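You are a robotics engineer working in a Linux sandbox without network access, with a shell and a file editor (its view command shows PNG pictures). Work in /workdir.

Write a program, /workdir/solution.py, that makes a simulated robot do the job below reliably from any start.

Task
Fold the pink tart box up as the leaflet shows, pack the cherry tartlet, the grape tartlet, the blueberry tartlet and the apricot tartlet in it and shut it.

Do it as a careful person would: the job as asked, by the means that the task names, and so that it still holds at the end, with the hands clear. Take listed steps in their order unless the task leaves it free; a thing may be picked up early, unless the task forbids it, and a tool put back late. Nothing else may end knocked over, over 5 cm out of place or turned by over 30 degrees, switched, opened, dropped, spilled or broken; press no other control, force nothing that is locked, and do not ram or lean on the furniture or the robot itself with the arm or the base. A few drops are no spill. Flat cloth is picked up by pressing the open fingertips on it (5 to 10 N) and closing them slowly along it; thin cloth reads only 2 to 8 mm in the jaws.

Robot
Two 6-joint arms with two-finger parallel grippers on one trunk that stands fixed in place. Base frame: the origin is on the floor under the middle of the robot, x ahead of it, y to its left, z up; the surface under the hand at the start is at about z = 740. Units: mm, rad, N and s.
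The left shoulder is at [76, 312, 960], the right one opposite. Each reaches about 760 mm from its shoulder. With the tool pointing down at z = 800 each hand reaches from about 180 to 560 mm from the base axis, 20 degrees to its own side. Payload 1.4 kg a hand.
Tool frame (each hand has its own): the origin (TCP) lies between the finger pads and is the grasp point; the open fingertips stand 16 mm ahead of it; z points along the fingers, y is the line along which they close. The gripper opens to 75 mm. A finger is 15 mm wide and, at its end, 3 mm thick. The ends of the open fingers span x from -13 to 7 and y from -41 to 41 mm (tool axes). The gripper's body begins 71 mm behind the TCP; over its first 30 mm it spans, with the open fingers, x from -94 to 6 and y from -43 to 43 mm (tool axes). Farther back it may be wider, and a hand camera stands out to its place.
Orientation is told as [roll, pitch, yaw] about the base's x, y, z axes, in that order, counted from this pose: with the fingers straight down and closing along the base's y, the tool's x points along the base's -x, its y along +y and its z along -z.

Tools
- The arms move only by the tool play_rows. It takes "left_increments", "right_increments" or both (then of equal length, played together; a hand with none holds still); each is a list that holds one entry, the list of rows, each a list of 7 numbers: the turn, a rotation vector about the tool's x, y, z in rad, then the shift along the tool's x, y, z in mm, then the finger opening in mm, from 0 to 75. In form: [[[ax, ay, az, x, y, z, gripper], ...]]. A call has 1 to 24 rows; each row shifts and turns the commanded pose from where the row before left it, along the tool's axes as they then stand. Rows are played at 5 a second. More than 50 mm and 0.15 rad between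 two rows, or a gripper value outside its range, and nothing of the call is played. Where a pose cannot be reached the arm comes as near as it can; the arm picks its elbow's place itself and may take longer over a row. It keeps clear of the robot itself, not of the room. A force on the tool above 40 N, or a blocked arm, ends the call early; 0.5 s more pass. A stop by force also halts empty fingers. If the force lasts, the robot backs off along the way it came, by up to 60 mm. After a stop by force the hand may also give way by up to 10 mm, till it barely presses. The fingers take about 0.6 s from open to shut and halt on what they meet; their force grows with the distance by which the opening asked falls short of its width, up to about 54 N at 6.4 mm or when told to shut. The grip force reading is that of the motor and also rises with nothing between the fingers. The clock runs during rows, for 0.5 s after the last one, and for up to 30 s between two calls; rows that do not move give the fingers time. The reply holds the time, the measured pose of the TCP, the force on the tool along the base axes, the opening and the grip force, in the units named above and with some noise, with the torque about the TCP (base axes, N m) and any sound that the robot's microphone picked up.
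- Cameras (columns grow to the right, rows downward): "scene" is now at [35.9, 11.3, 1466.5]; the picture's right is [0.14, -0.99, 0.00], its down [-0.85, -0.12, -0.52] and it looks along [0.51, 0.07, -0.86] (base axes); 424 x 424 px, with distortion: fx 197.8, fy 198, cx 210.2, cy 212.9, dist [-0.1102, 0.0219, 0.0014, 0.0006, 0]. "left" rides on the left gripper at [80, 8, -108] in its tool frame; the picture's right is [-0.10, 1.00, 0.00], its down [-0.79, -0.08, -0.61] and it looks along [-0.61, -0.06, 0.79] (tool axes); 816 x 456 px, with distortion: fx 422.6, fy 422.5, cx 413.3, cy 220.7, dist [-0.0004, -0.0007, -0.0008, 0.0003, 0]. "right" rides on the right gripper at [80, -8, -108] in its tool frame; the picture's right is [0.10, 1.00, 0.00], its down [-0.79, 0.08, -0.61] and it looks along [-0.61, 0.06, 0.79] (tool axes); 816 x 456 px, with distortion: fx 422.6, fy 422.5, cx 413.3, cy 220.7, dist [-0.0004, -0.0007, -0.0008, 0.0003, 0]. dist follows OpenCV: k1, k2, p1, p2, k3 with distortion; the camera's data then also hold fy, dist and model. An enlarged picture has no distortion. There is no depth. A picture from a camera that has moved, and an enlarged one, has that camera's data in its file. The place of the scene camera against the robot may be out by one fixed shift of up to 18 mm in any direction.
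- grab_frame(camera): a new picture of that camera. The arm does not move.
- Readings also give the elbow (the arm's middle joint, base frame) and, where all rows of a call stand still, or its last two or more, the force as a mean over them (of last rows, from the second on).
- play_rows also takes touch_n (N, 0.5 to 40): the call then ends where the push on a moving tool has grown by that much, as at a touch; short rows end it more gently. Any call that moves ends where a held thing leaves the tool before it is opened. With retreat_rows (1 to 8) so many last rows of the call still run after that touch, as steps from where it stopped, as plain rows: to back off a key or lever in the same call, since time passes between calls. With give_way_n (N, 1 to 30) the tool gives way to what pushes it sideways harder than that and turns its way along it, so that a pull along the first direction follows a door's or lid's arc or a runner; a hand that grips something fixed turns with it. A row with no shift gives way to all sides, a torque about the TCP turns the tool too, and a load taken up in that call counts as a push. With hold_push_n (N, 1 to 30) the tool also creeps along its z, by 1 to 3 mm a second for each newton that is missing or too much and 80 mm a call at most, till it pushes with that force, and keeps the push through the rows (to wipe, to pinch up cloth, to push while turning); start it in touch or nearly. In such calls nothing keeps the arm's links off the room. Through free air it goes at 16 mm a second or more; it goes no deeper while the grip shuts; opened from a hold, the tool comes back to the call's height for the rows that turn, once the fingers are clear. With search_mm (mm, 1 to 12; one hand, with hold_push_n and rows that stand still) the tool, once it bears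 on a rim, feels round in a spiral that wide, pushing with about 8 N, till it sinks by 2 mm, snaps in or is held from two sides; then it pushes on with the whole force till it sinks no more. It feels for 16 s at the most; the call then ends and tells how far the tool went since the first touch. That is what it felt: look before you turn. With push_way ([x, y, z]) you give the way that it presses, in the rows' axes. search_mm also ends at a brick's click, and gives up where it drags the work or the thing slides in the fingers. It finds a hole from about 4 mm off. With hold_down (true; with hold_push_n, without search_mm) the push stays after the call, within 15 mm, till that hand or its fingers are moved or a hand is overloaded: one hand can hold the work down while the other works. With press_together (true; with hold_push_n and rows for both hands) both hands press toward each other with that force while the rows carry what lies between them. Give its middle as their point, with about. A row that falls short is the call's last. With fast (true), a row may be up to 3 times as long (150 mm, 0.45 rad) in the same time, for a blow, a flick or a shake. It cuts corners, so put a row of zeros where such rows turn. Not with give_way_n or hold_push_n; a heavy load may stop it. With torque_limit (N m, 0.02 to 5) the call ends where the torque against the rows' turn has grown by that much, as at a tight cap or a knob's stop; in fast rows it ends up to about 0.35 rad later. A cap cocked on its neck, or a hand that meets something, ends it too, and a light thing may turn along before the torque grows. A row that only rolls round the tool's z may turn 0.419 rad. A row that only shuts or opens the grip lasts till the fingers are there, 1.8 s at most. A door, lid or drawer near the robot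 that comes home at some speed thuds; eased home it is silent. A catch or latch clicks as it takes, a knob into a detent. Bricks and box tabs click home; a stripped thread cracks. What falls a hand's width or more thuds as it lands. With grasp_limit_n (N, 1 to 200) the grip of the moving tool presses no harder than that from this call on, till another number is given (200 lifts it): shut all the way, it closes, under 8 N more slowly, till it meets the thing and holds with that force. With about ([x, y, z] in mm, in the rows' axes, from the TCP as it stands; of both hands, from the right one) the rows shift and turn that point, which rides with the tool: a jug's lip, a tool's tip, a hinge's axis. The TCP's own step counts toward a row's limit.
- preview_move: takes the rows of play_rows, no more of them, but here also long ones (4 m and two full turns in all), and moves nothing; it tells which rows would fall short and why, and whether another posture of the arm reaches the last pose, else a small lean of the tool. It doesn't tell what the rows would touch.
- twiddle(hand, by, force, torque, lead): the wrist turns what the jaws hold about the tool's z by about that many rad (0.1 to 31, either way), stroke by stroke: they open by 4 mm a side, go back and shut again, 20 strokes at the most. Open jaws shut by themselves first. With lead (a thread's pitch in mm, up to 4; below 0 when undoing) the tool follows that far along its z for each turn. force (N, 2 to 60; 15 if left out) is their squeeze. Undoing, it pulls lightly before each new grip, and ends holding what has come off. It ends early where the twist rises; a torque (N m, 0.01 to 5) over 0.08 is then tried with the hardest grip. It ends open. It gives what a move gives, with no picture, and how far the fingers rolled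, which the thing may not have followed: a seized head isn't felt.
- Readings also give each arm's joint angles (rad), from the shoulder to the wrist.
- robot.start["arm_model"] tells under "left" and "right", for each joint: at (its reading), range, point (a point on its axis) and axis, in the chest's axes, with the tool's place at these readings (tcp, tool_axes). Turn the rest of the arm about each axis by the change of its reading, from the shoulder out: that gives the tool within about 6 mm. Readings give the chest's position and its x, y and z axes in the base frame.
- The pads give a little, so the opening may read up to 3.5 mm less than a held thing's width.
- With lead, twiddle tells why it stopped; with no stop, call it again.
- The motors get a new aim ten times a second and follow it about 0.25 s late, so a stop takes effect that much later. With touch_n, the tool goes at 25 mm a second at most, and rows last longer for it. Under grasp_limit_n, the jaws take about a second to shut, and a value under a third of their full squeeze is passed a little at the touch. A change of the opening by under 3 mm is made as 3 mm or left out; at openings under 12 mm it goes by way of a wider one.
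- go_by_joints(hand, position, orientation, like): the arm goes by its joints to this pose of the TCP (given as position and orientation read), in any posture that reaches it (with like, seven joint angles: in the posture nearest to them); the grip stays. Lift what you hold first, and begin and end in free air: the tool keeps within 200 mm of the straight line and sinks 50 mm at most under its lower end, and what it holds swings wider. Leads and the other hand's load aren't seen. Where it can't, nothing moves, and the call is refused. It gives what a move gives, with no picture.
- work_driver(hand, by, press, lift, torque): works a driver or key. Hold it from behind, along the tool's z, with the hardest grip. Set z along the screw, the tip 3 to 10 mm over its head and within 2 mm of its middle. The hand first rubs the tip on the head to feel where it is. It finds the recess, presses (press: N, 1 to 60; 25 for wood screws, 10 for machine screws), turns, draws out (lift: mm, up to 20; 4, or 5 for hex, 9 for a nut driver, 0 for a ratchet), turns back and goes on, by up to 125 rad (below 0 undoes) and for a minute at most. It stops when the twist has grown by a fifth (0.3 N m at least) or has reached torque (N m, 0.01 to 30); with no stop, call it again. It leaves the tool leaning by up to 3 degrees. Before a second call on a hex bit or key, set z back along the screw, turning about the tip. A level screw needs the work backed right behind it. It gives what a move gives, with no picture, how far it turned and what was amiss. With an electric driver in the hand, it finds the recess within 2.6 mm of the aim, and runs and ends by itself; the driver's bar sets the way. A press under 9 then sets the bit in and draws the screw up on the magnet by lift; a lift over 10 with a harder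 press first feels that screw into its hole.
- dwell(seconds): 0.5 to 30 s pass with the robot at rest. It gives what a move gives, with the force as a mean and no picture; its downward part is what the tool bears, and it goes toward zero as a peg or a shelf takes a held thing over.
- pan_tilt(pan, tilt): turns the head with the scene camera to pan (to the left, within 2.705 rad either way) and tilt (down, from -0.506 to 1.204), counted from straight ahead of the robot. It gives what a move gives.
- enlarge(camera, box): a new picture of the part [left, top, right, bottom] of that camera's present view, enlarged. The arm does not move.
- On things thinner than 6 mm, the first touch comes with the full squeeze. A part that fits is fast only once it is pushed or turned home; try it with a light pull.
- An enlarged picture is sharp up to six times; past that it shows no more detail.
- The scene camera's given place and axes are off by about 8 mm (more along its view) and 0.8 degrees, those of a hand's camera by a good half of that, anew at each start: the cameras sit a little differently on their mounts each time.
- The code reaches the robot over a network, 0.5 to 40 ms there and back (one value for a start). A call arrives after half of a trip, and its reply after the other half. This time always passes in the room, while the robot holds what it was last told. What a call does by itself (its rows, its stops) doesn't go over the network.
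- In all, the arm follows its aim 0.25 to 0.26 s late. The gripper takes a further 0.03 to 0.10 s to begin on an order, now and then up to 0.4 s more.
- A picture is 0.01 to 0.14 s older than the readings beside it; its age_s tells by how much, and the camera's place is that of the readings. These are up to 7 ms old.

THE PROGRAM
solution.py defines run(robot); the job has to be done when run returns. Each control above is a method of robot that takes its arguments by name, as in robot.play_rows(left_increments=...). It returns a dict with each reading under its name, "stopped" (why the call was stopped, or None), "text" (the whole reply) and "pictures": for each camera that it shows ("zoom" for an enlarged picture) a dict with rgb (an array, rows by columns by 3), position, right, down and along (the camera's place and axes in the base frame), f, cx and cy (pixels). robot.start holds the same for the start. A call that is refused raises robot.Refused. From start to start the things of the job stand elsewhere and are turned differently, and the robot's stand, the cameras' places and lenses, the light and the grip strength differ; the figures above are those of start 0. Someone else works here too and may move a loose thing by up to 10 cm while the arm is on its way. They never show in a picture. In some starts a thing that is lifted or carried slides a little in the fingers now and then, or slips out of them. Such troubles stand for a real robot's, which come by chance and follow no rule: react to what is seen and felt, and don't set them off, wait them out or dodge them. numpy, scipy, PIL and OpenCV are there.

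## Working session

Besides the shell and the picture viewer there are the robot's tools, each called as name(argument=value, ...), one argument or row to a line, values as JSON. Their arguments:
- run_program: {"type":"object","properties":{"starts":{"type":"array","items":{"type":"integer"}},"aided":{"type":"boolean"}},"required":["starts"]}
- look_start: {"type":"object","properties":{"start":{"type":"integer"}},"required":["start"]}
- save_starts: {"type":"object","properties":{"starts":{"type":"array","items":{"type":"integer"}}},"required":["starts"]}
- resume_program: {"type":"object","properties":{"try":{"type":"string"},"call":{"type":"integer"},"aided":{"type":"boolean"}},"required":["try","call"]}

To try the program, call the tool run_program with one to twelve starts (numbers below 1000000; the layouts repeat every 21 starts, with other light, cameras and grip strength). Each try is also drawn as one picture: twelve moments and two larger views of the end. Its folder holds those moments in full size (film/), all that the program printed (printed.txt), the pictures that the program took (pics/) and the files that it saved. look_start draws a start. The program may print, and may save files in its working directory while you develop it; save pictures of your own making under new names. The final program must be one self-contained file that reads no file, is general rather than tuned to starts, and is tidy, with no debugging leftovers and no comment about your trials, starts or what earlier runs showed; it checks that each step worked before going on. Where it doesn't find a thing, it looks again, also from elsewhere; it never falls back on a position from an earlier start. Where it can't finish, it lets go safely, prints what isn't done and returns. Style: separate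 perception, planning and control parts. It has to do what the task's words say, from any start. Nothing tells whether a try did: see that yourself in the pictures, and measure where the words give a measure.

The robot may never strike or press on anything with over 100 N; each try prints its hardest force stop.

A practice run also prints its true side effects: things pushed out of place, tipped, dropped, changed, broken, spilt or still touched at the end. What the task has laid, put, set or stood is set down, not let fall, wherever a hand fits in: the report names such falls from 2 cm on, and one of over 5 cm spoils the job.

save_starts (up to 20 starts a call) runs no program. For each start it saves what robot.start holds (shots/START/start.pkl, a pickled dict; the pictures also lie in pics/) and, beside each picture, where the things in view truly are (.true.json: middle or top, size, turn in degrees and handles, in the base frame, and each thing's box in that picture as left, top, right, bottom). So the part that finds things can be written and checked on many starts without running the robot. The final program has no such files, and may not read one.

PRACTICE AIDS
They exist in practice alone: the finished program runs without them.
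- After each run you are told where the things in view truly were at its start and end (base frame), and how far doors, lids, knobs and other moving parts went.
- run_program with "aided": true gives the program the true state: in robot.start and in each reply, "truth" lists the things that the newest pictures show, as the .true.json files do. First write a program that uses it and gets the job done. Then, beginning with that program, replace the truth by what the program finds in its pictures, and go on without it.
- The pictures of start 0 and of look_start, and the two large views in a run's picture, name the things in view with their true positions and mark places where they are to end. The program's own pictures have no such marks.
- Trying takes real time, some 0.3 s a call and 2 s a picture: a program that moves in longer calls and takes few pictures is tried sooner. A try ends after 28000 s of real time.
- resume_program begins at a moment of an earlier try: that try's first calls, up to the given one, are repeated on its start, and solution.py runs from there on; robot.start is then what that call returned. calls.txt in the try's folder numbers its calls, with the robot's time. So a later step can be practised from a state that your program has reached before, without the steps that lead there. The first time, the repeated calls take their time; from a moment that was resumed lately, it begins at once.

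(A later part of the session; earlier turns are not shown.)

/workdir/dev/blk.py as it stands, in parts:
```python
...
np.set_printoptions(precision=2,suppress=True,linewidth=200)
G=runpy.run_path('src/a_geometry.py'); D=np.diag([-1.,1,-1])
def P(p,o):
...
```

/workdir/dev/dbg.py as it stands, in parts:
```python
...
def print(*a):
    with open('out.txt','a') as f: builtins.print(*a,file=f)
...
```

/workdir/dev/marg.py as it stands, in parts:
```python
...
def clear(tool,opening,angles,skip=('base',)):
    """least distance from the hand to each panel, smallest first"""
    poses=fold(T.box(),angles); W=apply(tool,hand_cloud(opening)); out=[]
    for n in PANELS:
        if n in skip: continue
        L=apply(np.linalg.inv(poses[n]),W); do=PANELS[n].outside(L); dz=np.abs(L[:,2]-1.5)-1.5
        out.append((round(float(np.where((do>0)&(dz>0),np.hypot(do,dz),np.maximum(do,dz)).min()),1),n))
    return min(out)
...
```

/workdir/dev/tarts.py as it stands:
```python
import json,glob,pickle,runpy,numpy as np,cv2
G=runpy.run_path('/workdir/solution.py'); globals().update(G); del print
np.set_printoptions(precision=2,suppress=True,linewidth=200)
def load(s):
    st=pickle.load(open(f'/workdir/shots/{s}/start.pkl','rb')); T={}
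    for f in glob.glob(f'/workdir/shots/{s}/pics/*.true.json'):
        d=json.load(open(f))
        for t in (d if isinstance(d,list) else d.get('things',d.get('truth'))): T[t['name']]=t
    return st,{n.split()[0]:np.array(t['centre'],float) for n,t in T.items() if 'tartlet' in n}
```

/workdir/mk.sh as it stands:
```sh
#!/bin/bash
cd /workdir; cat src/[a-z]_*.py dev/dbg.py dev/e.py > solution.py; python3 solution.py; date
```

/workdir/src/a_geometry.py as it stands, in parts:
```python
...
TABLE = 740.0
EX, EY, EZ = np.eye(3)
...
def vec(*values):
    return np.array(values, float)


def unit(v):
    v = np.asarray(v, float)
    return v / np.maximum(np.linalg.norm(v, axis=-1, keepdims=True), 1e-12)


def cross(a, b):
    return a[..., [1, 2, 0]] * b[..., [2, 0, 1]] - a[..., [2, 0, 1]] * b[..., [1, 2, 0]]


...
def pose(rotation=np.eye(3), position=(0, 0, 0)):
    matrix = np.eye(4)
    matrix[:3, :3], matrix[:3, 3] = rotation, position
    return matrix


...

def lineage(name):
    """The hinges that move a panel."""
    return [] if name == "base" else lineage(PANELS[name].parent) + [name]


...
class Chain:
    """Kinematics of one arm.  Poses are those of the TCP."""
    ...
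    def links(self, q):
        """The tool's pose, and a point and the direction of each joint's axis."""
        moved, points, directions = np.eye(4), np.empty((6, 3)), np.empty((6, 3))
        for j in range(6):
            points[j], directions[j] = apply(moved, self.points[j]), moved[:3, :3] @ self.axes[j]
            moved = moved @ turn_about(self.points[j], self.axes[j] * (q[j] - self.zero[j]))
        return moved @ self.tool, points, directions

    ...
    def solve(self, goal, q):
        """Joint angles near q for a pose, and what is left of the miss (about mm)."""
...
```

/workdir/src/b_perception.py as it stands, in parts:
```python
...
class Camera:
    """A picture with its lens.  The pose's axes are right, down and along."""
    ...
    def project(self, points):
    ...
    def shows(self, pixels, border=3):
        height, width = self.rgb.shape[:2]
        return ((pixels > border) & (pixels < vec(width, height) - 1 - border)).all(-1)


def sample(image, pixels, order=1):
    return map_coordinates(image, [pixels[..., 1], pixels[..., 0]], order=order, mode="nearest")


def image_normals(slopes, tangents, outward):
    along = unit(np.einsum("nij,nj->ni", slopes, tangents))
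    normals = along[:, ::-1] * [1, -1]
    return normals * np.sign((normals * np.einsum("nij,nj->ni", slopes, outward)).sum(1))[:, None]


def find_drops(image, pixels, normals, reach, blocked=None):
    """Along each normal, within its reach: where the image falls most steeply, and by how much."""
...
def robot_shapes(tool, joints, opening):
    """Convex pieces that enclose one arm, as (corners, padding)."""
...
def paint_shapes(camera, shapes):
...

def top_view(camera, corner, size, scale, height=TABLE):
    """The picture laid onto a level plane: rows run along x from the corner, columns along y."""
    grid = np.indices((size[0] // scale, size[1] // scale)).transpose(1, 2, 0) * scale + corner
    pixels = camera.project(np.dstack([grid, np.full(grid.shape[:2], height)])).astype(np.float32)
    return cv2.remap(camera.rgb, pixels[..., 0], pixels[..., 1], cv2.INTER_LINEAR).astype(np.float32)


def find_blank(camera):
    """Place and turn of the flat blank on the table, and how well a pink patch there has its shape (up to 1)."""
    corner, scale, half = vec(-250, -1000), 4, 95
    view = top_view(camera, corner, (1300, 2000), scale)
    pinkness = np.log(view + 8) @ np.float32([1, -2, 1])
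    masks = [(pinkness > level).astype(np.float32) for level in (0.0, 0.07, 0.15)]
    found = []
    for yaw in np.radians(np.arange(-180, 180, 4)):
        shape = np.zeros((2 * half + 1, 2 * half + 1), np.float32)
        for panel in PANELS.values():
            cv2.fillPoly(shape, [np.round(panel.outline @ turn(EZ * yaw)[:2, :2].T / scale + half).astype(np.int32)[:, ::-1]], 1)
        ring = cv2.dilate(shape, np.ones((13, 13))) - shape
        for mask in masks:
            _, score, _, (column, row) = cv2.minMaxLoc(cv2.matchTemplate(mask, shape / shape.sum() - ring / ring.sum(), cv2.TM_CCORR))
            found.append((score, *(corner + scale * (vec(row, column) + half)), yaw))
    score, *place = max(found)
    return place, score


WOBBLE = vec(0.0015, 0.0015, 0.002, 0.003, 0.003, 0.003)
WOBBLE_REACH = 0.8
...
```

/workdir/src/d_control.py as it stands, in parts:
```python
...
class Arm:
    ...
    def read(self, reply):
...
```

View /workdir/tmp/m.png

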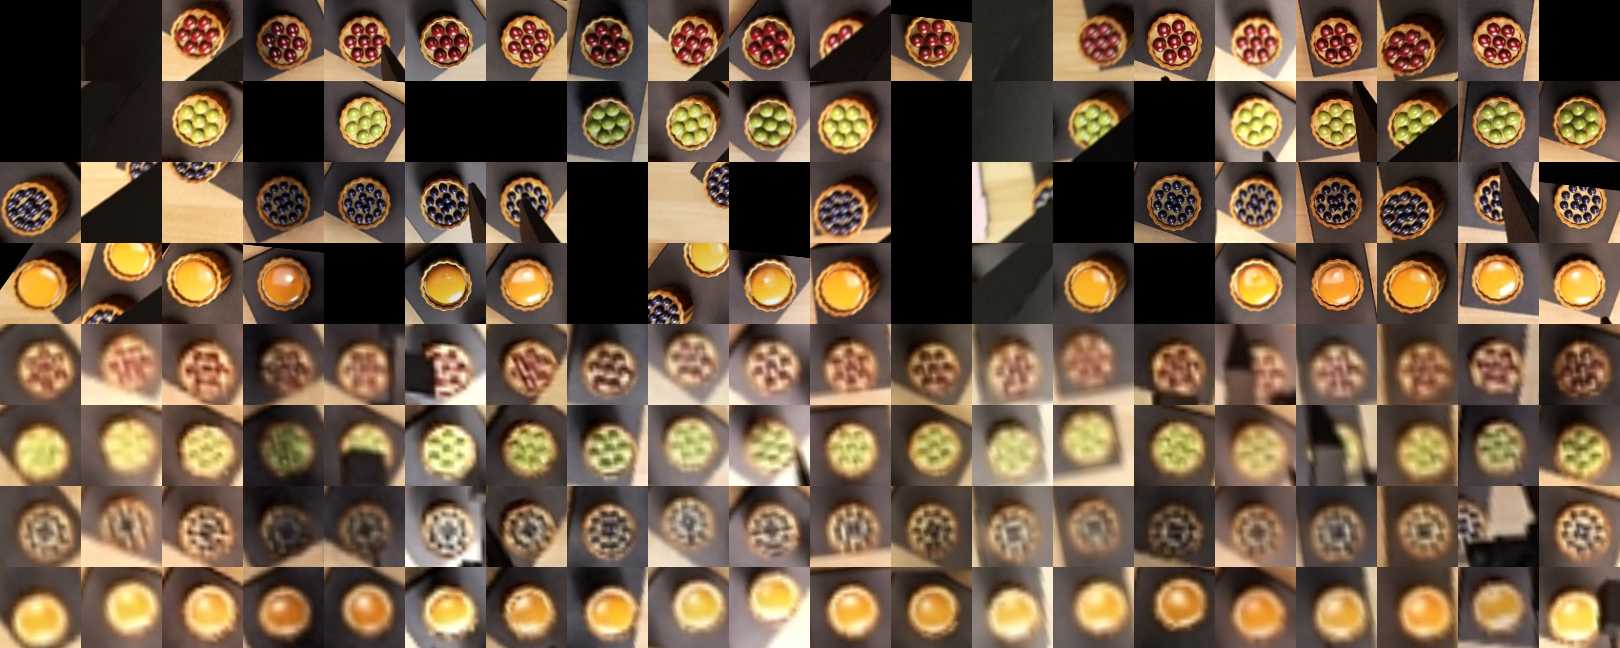

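```bash
cd /workdir; python3 - <<'E'
p='src/a_geometry.py'; s=open(p).read()
s=s.replace('''def lineage(name):''','''TARTLETS = ("cherry", "grape", "blueberry", "apricot")
TART_RADIUS, TART_FOOT, TART_HEIGHT, BOARD = 26.3, 23.0, 19.0, 12.0


def lineage(name):''')
open(p,'w').write(s)
p='src/b_perception.py'; s=open(p).read()
s=s.replace('''WOBBLE = vec(''','''FILLINGS = {"cherry": (0.8, 0.18), "grape": (0.02, 0.77), "blueberry": (0.17, 0.0), "apricot": (0.28, 0.93)}


def find_tartlets(camera, blocked, middle, span):
    """For each kind of tartlet that shows within a span of a place: roughly where the middle of its rim is."""
    scale, height, corner = 2, TABLE + BOARD + TART_HEIGHT - 4, middle[:2] - span
    pixels = top_pixels(camera, corner, (2 * span, 2 * span), scale, height)
    red, green, blue = np.log(top_view(camera, pixels) + 12).transpose(2, 0, 1)
    shown = (camera.shows(pixels) & (sample(blocked, pixels, 0) == 0)).astype(np.float32)
    x, y = scale * (np.indices((37, 37)) - 18)
    radius, sector = np.hypot(x, y), np.floor(np.arctan2(y, x) / (np.pi / 4)) % 8

    def mean(image, where):
        return cv2.filter2D(image, -1, (where / where.sum()).astype(np.float32))

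    crust = np.clip(red - blue, 0, 1.1)
    rims = np.array([mean(crust, (sector == k) & (abs(radius - 23.5) < 2.5)) for k in range(8)])
    around = np.array([mean(np.maximum(crust, 0.8 * (1 - shown)), (sector == k) & (abs(radius - 33) < 2.5)) for k in range(8)])
    roundness = np.sort(rims - around, 0)[3:6].mean(0) - np.maximum(0.7 - np.sort(rims, 0)[1], 0) - (mean(shown, radius < 24) < 0.8)
    filling, found = np.dstack([mean(red - green, radius < 16), mean(green - blue, radius < 16)]), {}
    for kind, colour in FILLINGS.items():
        score = np.minimum(roundness, 0.2 + 0.3 * roundness) - np.maximum(np.linalg.norm(filling - colour, axis=2) - 0.15, 0)
        best = np.unravel_index(score.argmax(), score.shape)
        SC[kind] = score[best]
        if score[best] > 0.1:
            found[kind] = vec(*(corner + scale * vec(*best)), height)
    return found


SC = {}


def fit_tartlet(camera, blocked, guess, doubt):
    """The middle of a tartlet's rim from its outline, and the share of that outline that fits."""
    rgb = camera.rgb.astype(np.float32)
    image = cv2.GaussianBlur(100 * np.log((rgb[..., 0] + 40) / (rgb[..., 2] + 40)), (0, 0), 1.0)
    angles = np.linspace(0, 2 * np.pi, 60, endpoint=False)
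    outward = np.tile(np.c_[np.cos(angles), np.sin(angles), 0 * angles], (2, 1))
    shape = outward * np.repeat([TART_RADIUS, TART_FOOT], 60)[:, None] - np.repeat([0, TART_HEIGHT], 60)[:, None] * EZ
    place, share = np.array(guess, float), 0.0
    for reach in (14, 10, 7, 4, 3, 2):
        pixels = camera.project(place + shape)
        outline = cv2.convexHull(pixels.astype(np.float32), returnPoints=False)[:, 0]
        seen = outline[camera.shows(pixels[outline]) & (sample(blocked, pixels[outline], 0) == 0)]
        if len(seen) < 15:
            return place, 0.0
        slopes = camera.slopes(place + shape[seen])
        normals = image_normals(slopes, cross(EZ, outward[seen]), outward[seen])
        size = camera.focal[0] / ((place - camera.pose[:3, 3]) @ camera.pose[:3, 2])
        miss, drop = find_drops(image, pixels[seen], normals, np.full(len(seen), reach * size), blocked)
        pull, miss, step = np.einsum("ni,nij->nj", normals, slopes) / size, miss / size, np.zeros(3)
        for _ in range(4):
            weights = (drop > 6) * 0.3 / (1 + ((miss - pull @ step) / max(1.2, reach / 2.5)) ** 2) ** 2
            step = np.linalg.solve(np.diag(doubt ** -2.0) + pull.T @ (pull * weights[:, None]),
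                                   pull.T @ (weights * miss) - (place - guess) / doubt ** 2)
        place, share = place + step, ((drop > 6) & (np.abs(miss - pull @ step) < 1.3)).mean()
    return place, share


WOBBLE = vec(''')
a=s.index('def top_view'); b=s.index('def find_blank')
s=s[:a]+'''def top_pixels(camera, corner, size, scale, height=TABLE):
    """Where a level grid lies in the picture: its rows run along x from the corner, its columns along y."""
    grid = np.indices((size[0] // scale, size[1] // scale)).transpose(1, 2, 0) * scale + corner
    return camera.project(np.dstack([grid, np.full(grid.shape[:2], height)])).astype(np.float32)


def top_view(camera, pixels):
    return cv2.remap(camera.rgb, pixels[..., 0], pixels[..., 1], cv2.INTER_LINEAR).astype(np.float32)


'''+s[b:]
s=s.replace("view = top_view(camera, corner, (1300, 2000), scale)","view = top_view(camera, top_pixels(camera, corner, (1300, 2000), scale))")
open(p,'w').write(s)
E
./mk.sh; cat > tmp/t.py <<'E'
exec(open('dev/tarts.py').read())
import time
tiles=[]
for s in range(20):
    st,tr=load(s); cam=Camera(st['pictures']['left'])
    ch=Chain(st,'left'); tool,j,_=ch.links(ch.zero); own=robot_shapes(tool,j,75); bl=paint_shapes(cam,own[:1]+own[-2:])
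    t=time.time(); f=find_tartlets(cam,bl,vec(430,220),300); o=f'{s} {time.time()-t:.1f}s'
    im=cam.rgb.copy()
    for k in TARTLETS:
        p=tr[k]+[0,0,9]; px=cam.project(p); vis=cam.shows(px,15) and sample(bl,px[None],0)[0]==0
        o+=f' | {k[0]}{"+" if vis else "-"}{SC[k]:.2f}'
        if k in f:
            q,sh=fit_tartlet(cam,bl,f[k],vec(10,10,10)); o+=f' {np.linalg.norm((f[k]-p)[:2]):.0f} {(q-p).round().astype(int)} {sh:.2f}'
            a=np.linspace(0,6.28,30)
            for c in (q+TART_RADIUS*np.c_[np.cos(a),np.sin(a),0*a],q+TART_FOOT*np.c_[np.cos(a),np.sin(a),0*a]-EZ*TART_HEIGHT):
                for u in cam.project(c): cv2.circle(im,tuple(u.round().astype(int)),1,(0,255,255),-1)
            u=cam.project(q-EZ*8); tiles.append(cv2.resize(cv2.getRectSubPix(im,(150,150),tuple(u)),(200,200)))
    print(o)
tiles+=[tiles[0]*0]*40
cv2.imwrite('tmp/m.png',np.vstack([np.hstack(tiles[i*8:i*8+8]) for i in range(5)])[...,::-1])
E
python3 tmp/t.py
```

```text
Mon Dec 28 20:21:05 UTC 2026
0 0.1s | c-0.07 | g-0.21 106 [89 54  2] 0.39 | b+0.37 24 [ 15 -16  -1] 0.61 | a+0.39 10 [ 9 -6  3] 0.35
1 0.1s | c--0.07 | g-0.31 104 [-69 -82  -1] 0.34 | b+0.02 | a+0.39 31 [-30   7  -5] 0.42
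2 0.1s | c-0.34 31 [-24 -18  -4] 0.45 | g+0.36 26 [-19 -17  -2] 0.61 | b+0.31 31 [-22 -24  -6] 0.68 | a+0.38 27 [-25 -13  -1] 0.37
3 0.1s | c+0.46 4 [ 5  6 -1] 0.52 | g-0.21 95 [ 44 -82  -5] 0.32 | b+0.44 3 [ 0 -1 -5] 0.37 | a+0.44 6 [-4  6 -5] 0.29
4 0.1s | c+0.43 6 [-2 -4 -3] 0.41 | g+0.44 4 [ 2 -3 -3] 0.61 | b+0.46 1 [-2  0 -1] 0.56 | a-0.26 96 [50 84 -3] 0.61
5 0.1s | c+0.43 8 [-6  4 -6] 0.55 | g+0.27 93 [ 55 -78 -10] 0.63 | b+0.38 9 [-8  4 -5] 0.56 | a+0.46 9 [-4  3 -8] 0.53
6 0.1s | c+0.45 15 [-15   1   0] 0.44 | g+0.38 86 [ 66 -55  -1] 0.52 | b--0.06 | a+0.42 18 [-17   1  -1] 0.45
7 0.1s | c+0.44 17 [-16   3  -5] 0.68 | g+0.41 17 [-17   4  -3] 0.58 | b--0.00 | a-0.17 82 [ 81 -13  -3] 0.58
8 0.1s | c+0.37 30 [-9 27 -1] 0.27 | g+0.40 84 [-68 -55  -6] 0.40 | b+0.33 32 [-13  26  -6] 0.37 | a+0.41 31 [-10  25  -6] 0.27
9 0.1s | c+0.40 13 [-8 -6 -5] 0.69 | g+0.37 9 [-7 -5 -7] 0.56 | b--0.11 | a+0.41 11 [-10  -4  -4] 0.66
10 0.1s | c--0.00 | g+0.40 13 [12 -8 -3] 0.66 | b+0.27 19 [ 17 -10  -4] 0.69 | a+0.43 7 [13 -7  0] 0.65
11 0.1s | c+0.39 6 [-4  6  3] 0.58 | g--0.27 | b--0.21 | a--0.21
12 0.1s | c-0.05 | g--0.27 | b+-0.08 | a--0.27
13 0.1s | c+0.38 27 [-12  24  -4] 0.40 | g+0.23 108 [-106   -2    1] 0.44 | b-0.03 | a+0.44 21 [-7 15  0] 0.44
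14 0.1s | c+0.44 23 [ 21 -13   2] 0.52 | g--0.32 | b+0.38 23 [ 12 -14   9] 0.65 | a--0.34
15 0.1s | c+0.41 15 [-12  -4  -5] 0.50 | g+0.39 13 [-10  -6  -5] 0.49 | b+0.35 6 [-3 -6 -7] 0.56 | a+0.42 9 [-4 -7 -7] 0.61
16 0.1s | c+0.42 18 [-12  13  -1] 0.45 | g+0.38 15 [-12   9  -3] 0.48 | b+0.42 12 [-7  9 -2] 0.50 | a+0.43 11 [-9  7  1] 0.56
17 0.1s | c+0.36 25 [ 26 -11   1] 0.39 | g-0.12 84 [-78 -25   2] 0.56 | b+0.31 45 [ 34 -27  -1] 0.61 | a+0.40 22 [ 22 -18   2] 0.50
18 0.1s | c+0.45 16 [-17   4   1] 0.50 | g+0.45 18 [-16   5  -5] 0.40 | b--0.12 | a+0.46 24 [-24   4  -4] 0.37
19 0.1s | c--0.05 | g+0.41 15 [-11  -7  -9] 0.58 | b+0.03 | a+0.40 17 [-13  -6  -5] 0.26
```

View /workdir/tmp/m.png

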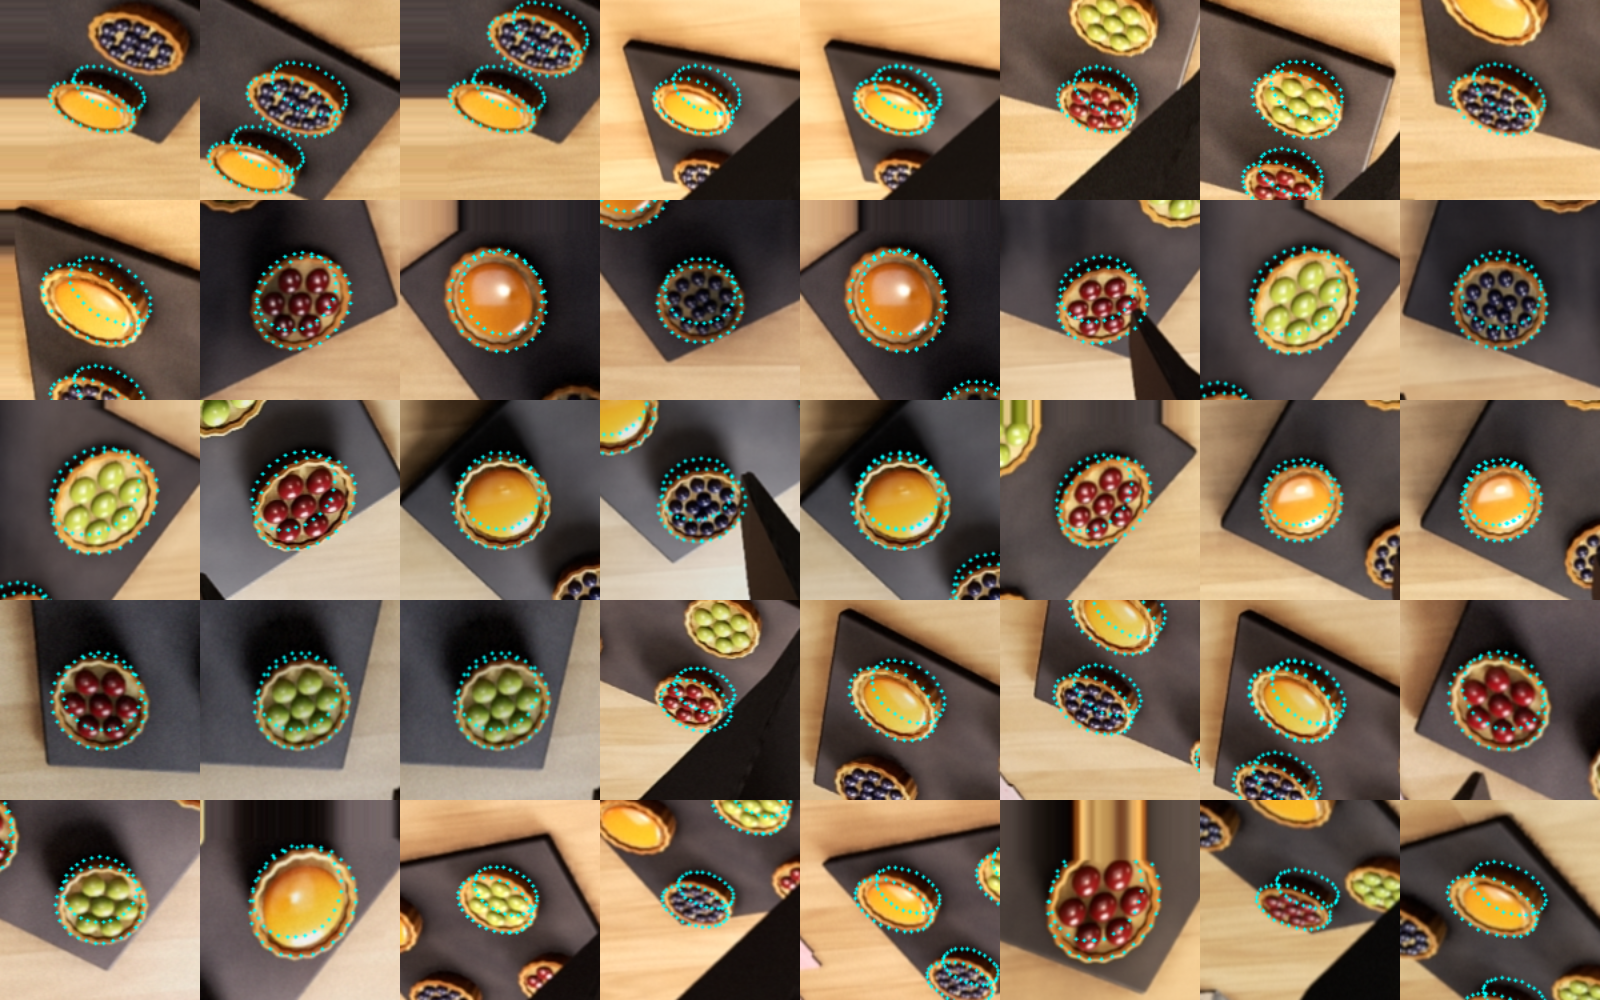

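```bash
cd /workdir; python3 - <<'E'
p='src/b_perception.py'; s=open(p).read()
a=s.index('FILLINGS = {'); b=s.index('WOBBLE = vec(')
s=s[:a]+'''FILLINGS = vec((0.8, 0.18, 0.6), (0.02, 0.77, 0.25), (0.17, 0.0, 0.6), (0.28, 0.93, 0.08))
FILLING_SPREADS = vec((0.17, 0.1, 0.2), (0.06, 0.12, 0.1), (0.1, 0.13, 0.2), (0.09, 0.17, 0.06))


def find_tartlets(camera, blocked, middle, span):
    """For each kind of tartlet that shows within a span of a place: roughly where the middle of its rim is.

    A tartlet is a ring of crust; its kind is told by the redness, yellowness and roughness of what fills it.
    """
    scale, height, corner = 2, TABLE + BOARD + TART_HEIGHT - 4, middle[:2] - span
    pixels = top_pixels(camera, corner, (2 * span, 2 * span), scale, height)
    red, green, blue = np.log(top_view(camera, pixels) + 12).transpose(2, 0, 1)
    shown = (camera.shows(pixels) & (sample(blocked, pixels, 0) == 0)).astype(np.float32)
    x, y = scale * (np.indices((37, 37)) - 18)
    radius, sector = np.hypot(x, y), np.floor(np.arctan2(y, x) / (np.pi / 4)) % 8

    def mean(image, where):
        return cv2.filter2D(image, -1, (where / where.sum()).astype(np.float32))

    crust = np.clip(red - blue, 0, 1.1)
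    rims = np.array([mean(crust, (sector == k) & (abs(radius - 23.5) < 2.5)) for k in range(8)])
    around = np.array([mean(np.maximum(crust, 0.8 * (1 - shown)), (sector == k) & (abs(radius - 33) < 2.5)) for k in range(8)])
    roundness = np.sort(rims - around, 0)[3:6].mean(0) - np.maximum(0.7 - np.sort(rims, 0)[1], 0) - (mean(shown, radius < 24) < 0.8)
    roughness = np.abs(green - cv2.GaussianBlur(green, (0, 0), 2))
    filling = np.dstack([mean(image, radius < 15) for image in (red - green, green - blue, 2 * roughness)])
    scores = np.array([np.minimum(roundness, 0.2 + 0.3 * roundness) - 0.04 * np.linalg.norm((filling - usual) / spread, axis=2)
                       for usual, spread in zip(FILLINGS, FILLING_SPREADS)])
    found = {}
    SC.clear()
    while scores.max() > 0.08:
        kind, *best = np.unravel_index(scores.argmax(), scores.shape)
        found[TARTLETS[kind]] = vec(*(corner + scale * vec(*best)), height)
        SC[TARTLETS[kind]] = scores.max(), filling[tuple(best)]
        scores[kind] = -1
        scores[:, np.linalg.norm(np.indices(roundness.shape).T - best, axis=2).T * scale < 45] = -1
    SC['rest'] = scores.max()
    return found


SC = {}


def fit_tartlet(camera, blocked, guess, doubt):
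    """The middle of a tartlet's rim from its outline, and the share of that outline that fits."""
    rgb = camera.rgb.astype(np.float32)
    image = cv2.GaussianBlur(100 * np.log((rgb[..., 0] + 40) / (rgb[..., 2] + 40)), (0, 0), 1.0)
    angles = np.linspace(0, 2 * np.pi, 90, endpoint=False)
    outward = np.c_[np.cos(angles), np.sin(angles), 0 * angles]
    place, share = np.array(guess, float), 0.0
    for reach in (12, 9, 6, 4, 3, 3):
        points = place + TART_RADIUS * outward
        pixels = camera.project(points)
        wall_shows = (unit(camera.pose[:3, 3] - points) * (outward - TART_TAPER * EZ)).sum(1) > 0
        seen = camera.shows(pixels) & (sample(blocked, pixels, 0) == 0) & ~wall_shows
        if seen.sum() < 15:
            return place, 0.0
        slopes = camera.slopes(points[seen])
        normals = image_normals(slopes, cross(EZ, outward[seen]), outward[seen])
        pull = np.einsum("ni,nij->nj", normals, slopes)
        size = np.linalg.norm(pull, axis=1)
        miss, drop = find_drops(image, pixels[seen], normals, reach * np.linalg.norm(pull[:, :2], axis=1), blocked)
        pull, miss, step = pull / size[:, None], miss / size, np.zeros(3)
        for _ in range(4):
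            weights = (drop > 6) * 0.5 / (1 + ((miss - pull @ step) / max(2, reach / 2)) ** 2) ** 2
            step = np.linalg.solve(np.diag(doubt ** -2.0) + pull.T @ (pull * weights[:, None]),
                                   pull.T @ (weights * miss) - (place - guess) / doubt ** 2)
        place, share = place + step, ((drop > 6) & (np.abs(miss - pull @ step) < 1.6)).mean()
    return place, share


'''+s[b:]
open(p,'w').write(s)
p='src/a_geometry.py'; s=open(p).read()
s=s.replace("TART_RADIUS, TART_FOOT, TART_HEIGHT, BOARD = 26.3, 23.0, 19.0, 12.0","TART_RADIUS, TART_HEIGHT, TART_TAPER, BOARD = 26.3, 19.0, 0.35, 12.0")
open(p,'w').write(s)
s=open('tmp/t.py').read()
s=s.replace('''{SC[k]:.2f}\'''','''\'''').replace('''o+=f' {np.linalg''','''FE.setdefault(k,[]).append(SC[k][1]); o+=f'{SC[k][0]:.2f} {np.linalg''').replace("tiles=[]","tiles=[]; FE={}").replace(",q+TART_FOOT*np.c_[np.cos(a),np.sin(a),0*a]-EZ*TART_HEIGHT)",",)").replace("    print(o)","    print(o,round(SC['rest'],2))")
s+="\nfor k in FE: print(k,np.mean(FE[k],0),np.std(FE[k],0),np.min(FE[k],0),np.max(FE[k],0))\n"
open('tmp/t.py','w').write(s)
E
./mk.sh; python3 tmp/t.py
```

```text
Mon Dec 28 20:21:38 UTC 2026
0 0.1s | c-0.18 356 [-57 350  -5] 0.17 | g- | b+0.29 24 [ 10 -10   5] 0.82 | a+0.33 17 [11 -8  1] 0.74 -0.16
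1 0.1s | c- | g- | b+0.10 289 [ 205 -206   -1] 0.06 | a+0.34 31 [-27   4  -8] 0.77 -0.01
2 0.1s | c-0.28 26 [-21 -20  -7] 0.71 | g+0.29 25 [-19 -17  -6] 0.75 | b+0.24 31 [-24 -20  -3] 0.89 | a+0.33 28 [-23 -18  -5] 0.83 -1.0
3 0.1s | c+0.36 4 [-2  0 14] 0.90 | g- | b+0.38 3 [-9  0 10] 0.92 | a+0.39 6 [-9  7 11] 0.91 -0.3
4 0.1s | c+0.32 6 [-2 -5 -2] 0.95 | g+0.39 4 [ 1 -4 -1] 0.86 | b+0.36 1 [-3  0  2] 0.88 | a- -0.09
5 0.1s | c+0.32 8 [-8  2 -2] 0.91 | g+ | b+0.23 9 [-8  4 -4] 0.91 | a+0.43 9 [-6  4 -4] 0.89 -0.27
6 0.1s | c+0.33 15 [-18  -3   8] 0.89 | g+ | b- | a+0.40 18 [-21   1   6] 0.89 -0.04
7 0.1s | c+0.33 17 [-18   4  -1] 0.80 | g+0.24 17 [-17   4  -3] 0.80 | b- | a- 0.05
8 0.1s | c+0.28 29 [-12  26  -2] 0.71 | g+0.30 22 [-7 18 -8] 0.62 | b+0.22 32 [ -9  19 -12] 0.72 | a+0.37 31 [-11  33  -7] 0.33 -1.0
9 0.2s | c+0.33 11 [-10  -4  -2] 0.74 | g+0.22 11 [-12  -4   1] 0.86 | b-0.14 364 [242 275  -2] 0.13 | a+0.39 11 [-10  -4  -3] 0.88 -1.0
10 0.2s | c- | g+0.36 13 [10 -7 -2] 0.70 | b+0.21 19 [15 -8 -2] 0.78 | a+0.38 7 [ 8 -2  0] 0.69 0.02
11 0.1s | c+0.30 6 [-5  5  8] 0.88 | g- | b- | a- 0.05
12 0.1s | c-0.11 456 [-374  264    6] 0.23 | g- | b+ | a- -0.07
13 0.1s | c+0.33 27 [-11  24  -4] 0.70 | g+ | b- | a+0.40 17 [-10  21   5] 0.79 -0.08
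14 0.1s | c+0.30 23 [ 12 -17  15] 0.85 | g- | b+0.26 23 [  8 -13  15] 0.91 | a- -0.1
15 0.1s | c+0.36 15 [-10  -4  -7] 0.87 | g+0.36 13 [-10  -6  -5] 0.87 | b+0.31 7 [-4 -5 -5] 0.84 | a+0.38 9 [-6 -6 -4] 0.73 -1.0
16 0.1s | c+0.29 18 [-13  13   0] 0.90 | g+0.27 15 [-12   9  -2] 0.89 | b+0.27 13 [-9 10  1] 0.88 | a+0.37 9 [-10   7   4] 0.91 -1.0
17 0.1s | c+0.28 33 [ 28 -13  -2] 0.89 | g- | b+0.18 45 [ 30 -21   4] 0.83 | a+0.34 24 [ 19 -13  -3] 0.47 -0.04
18 0.1s | c+0.31 16 [-19   2   4] 0.90 | g+0.36 20 [-20   5   3] 0.76 | b- | a+0.44 24 [-23   4  -5] 0.66 -0.12
19 0.1s | c- | g+0.28 15 [-15  -4  -1] 0.74 | b+ | a+0.35 17 [-12  -6  -9] 0.69 -0.02
cherry [0.79 0.18 0.96] [0.15 0.06 0.32] [0.41 0.08 0.15] [1.   0.32 1.3 ]
blueberry [0.21 0.04 0.92] [0.13 0.19 0.39] [ 0.11 -0.11  0.02] [0.65 0.48 1.33]
apricot [0.27 0.91 0.1 ] [0.07 0.1  0.03] [0.16 0.74 0.06] [0.41 1.09 0.15]
grape [0.02 0.78 0.46] [0.05 0.04 0.1 ] [-0.08  0.72  0.33] [0.1  0.86 0.62]
```

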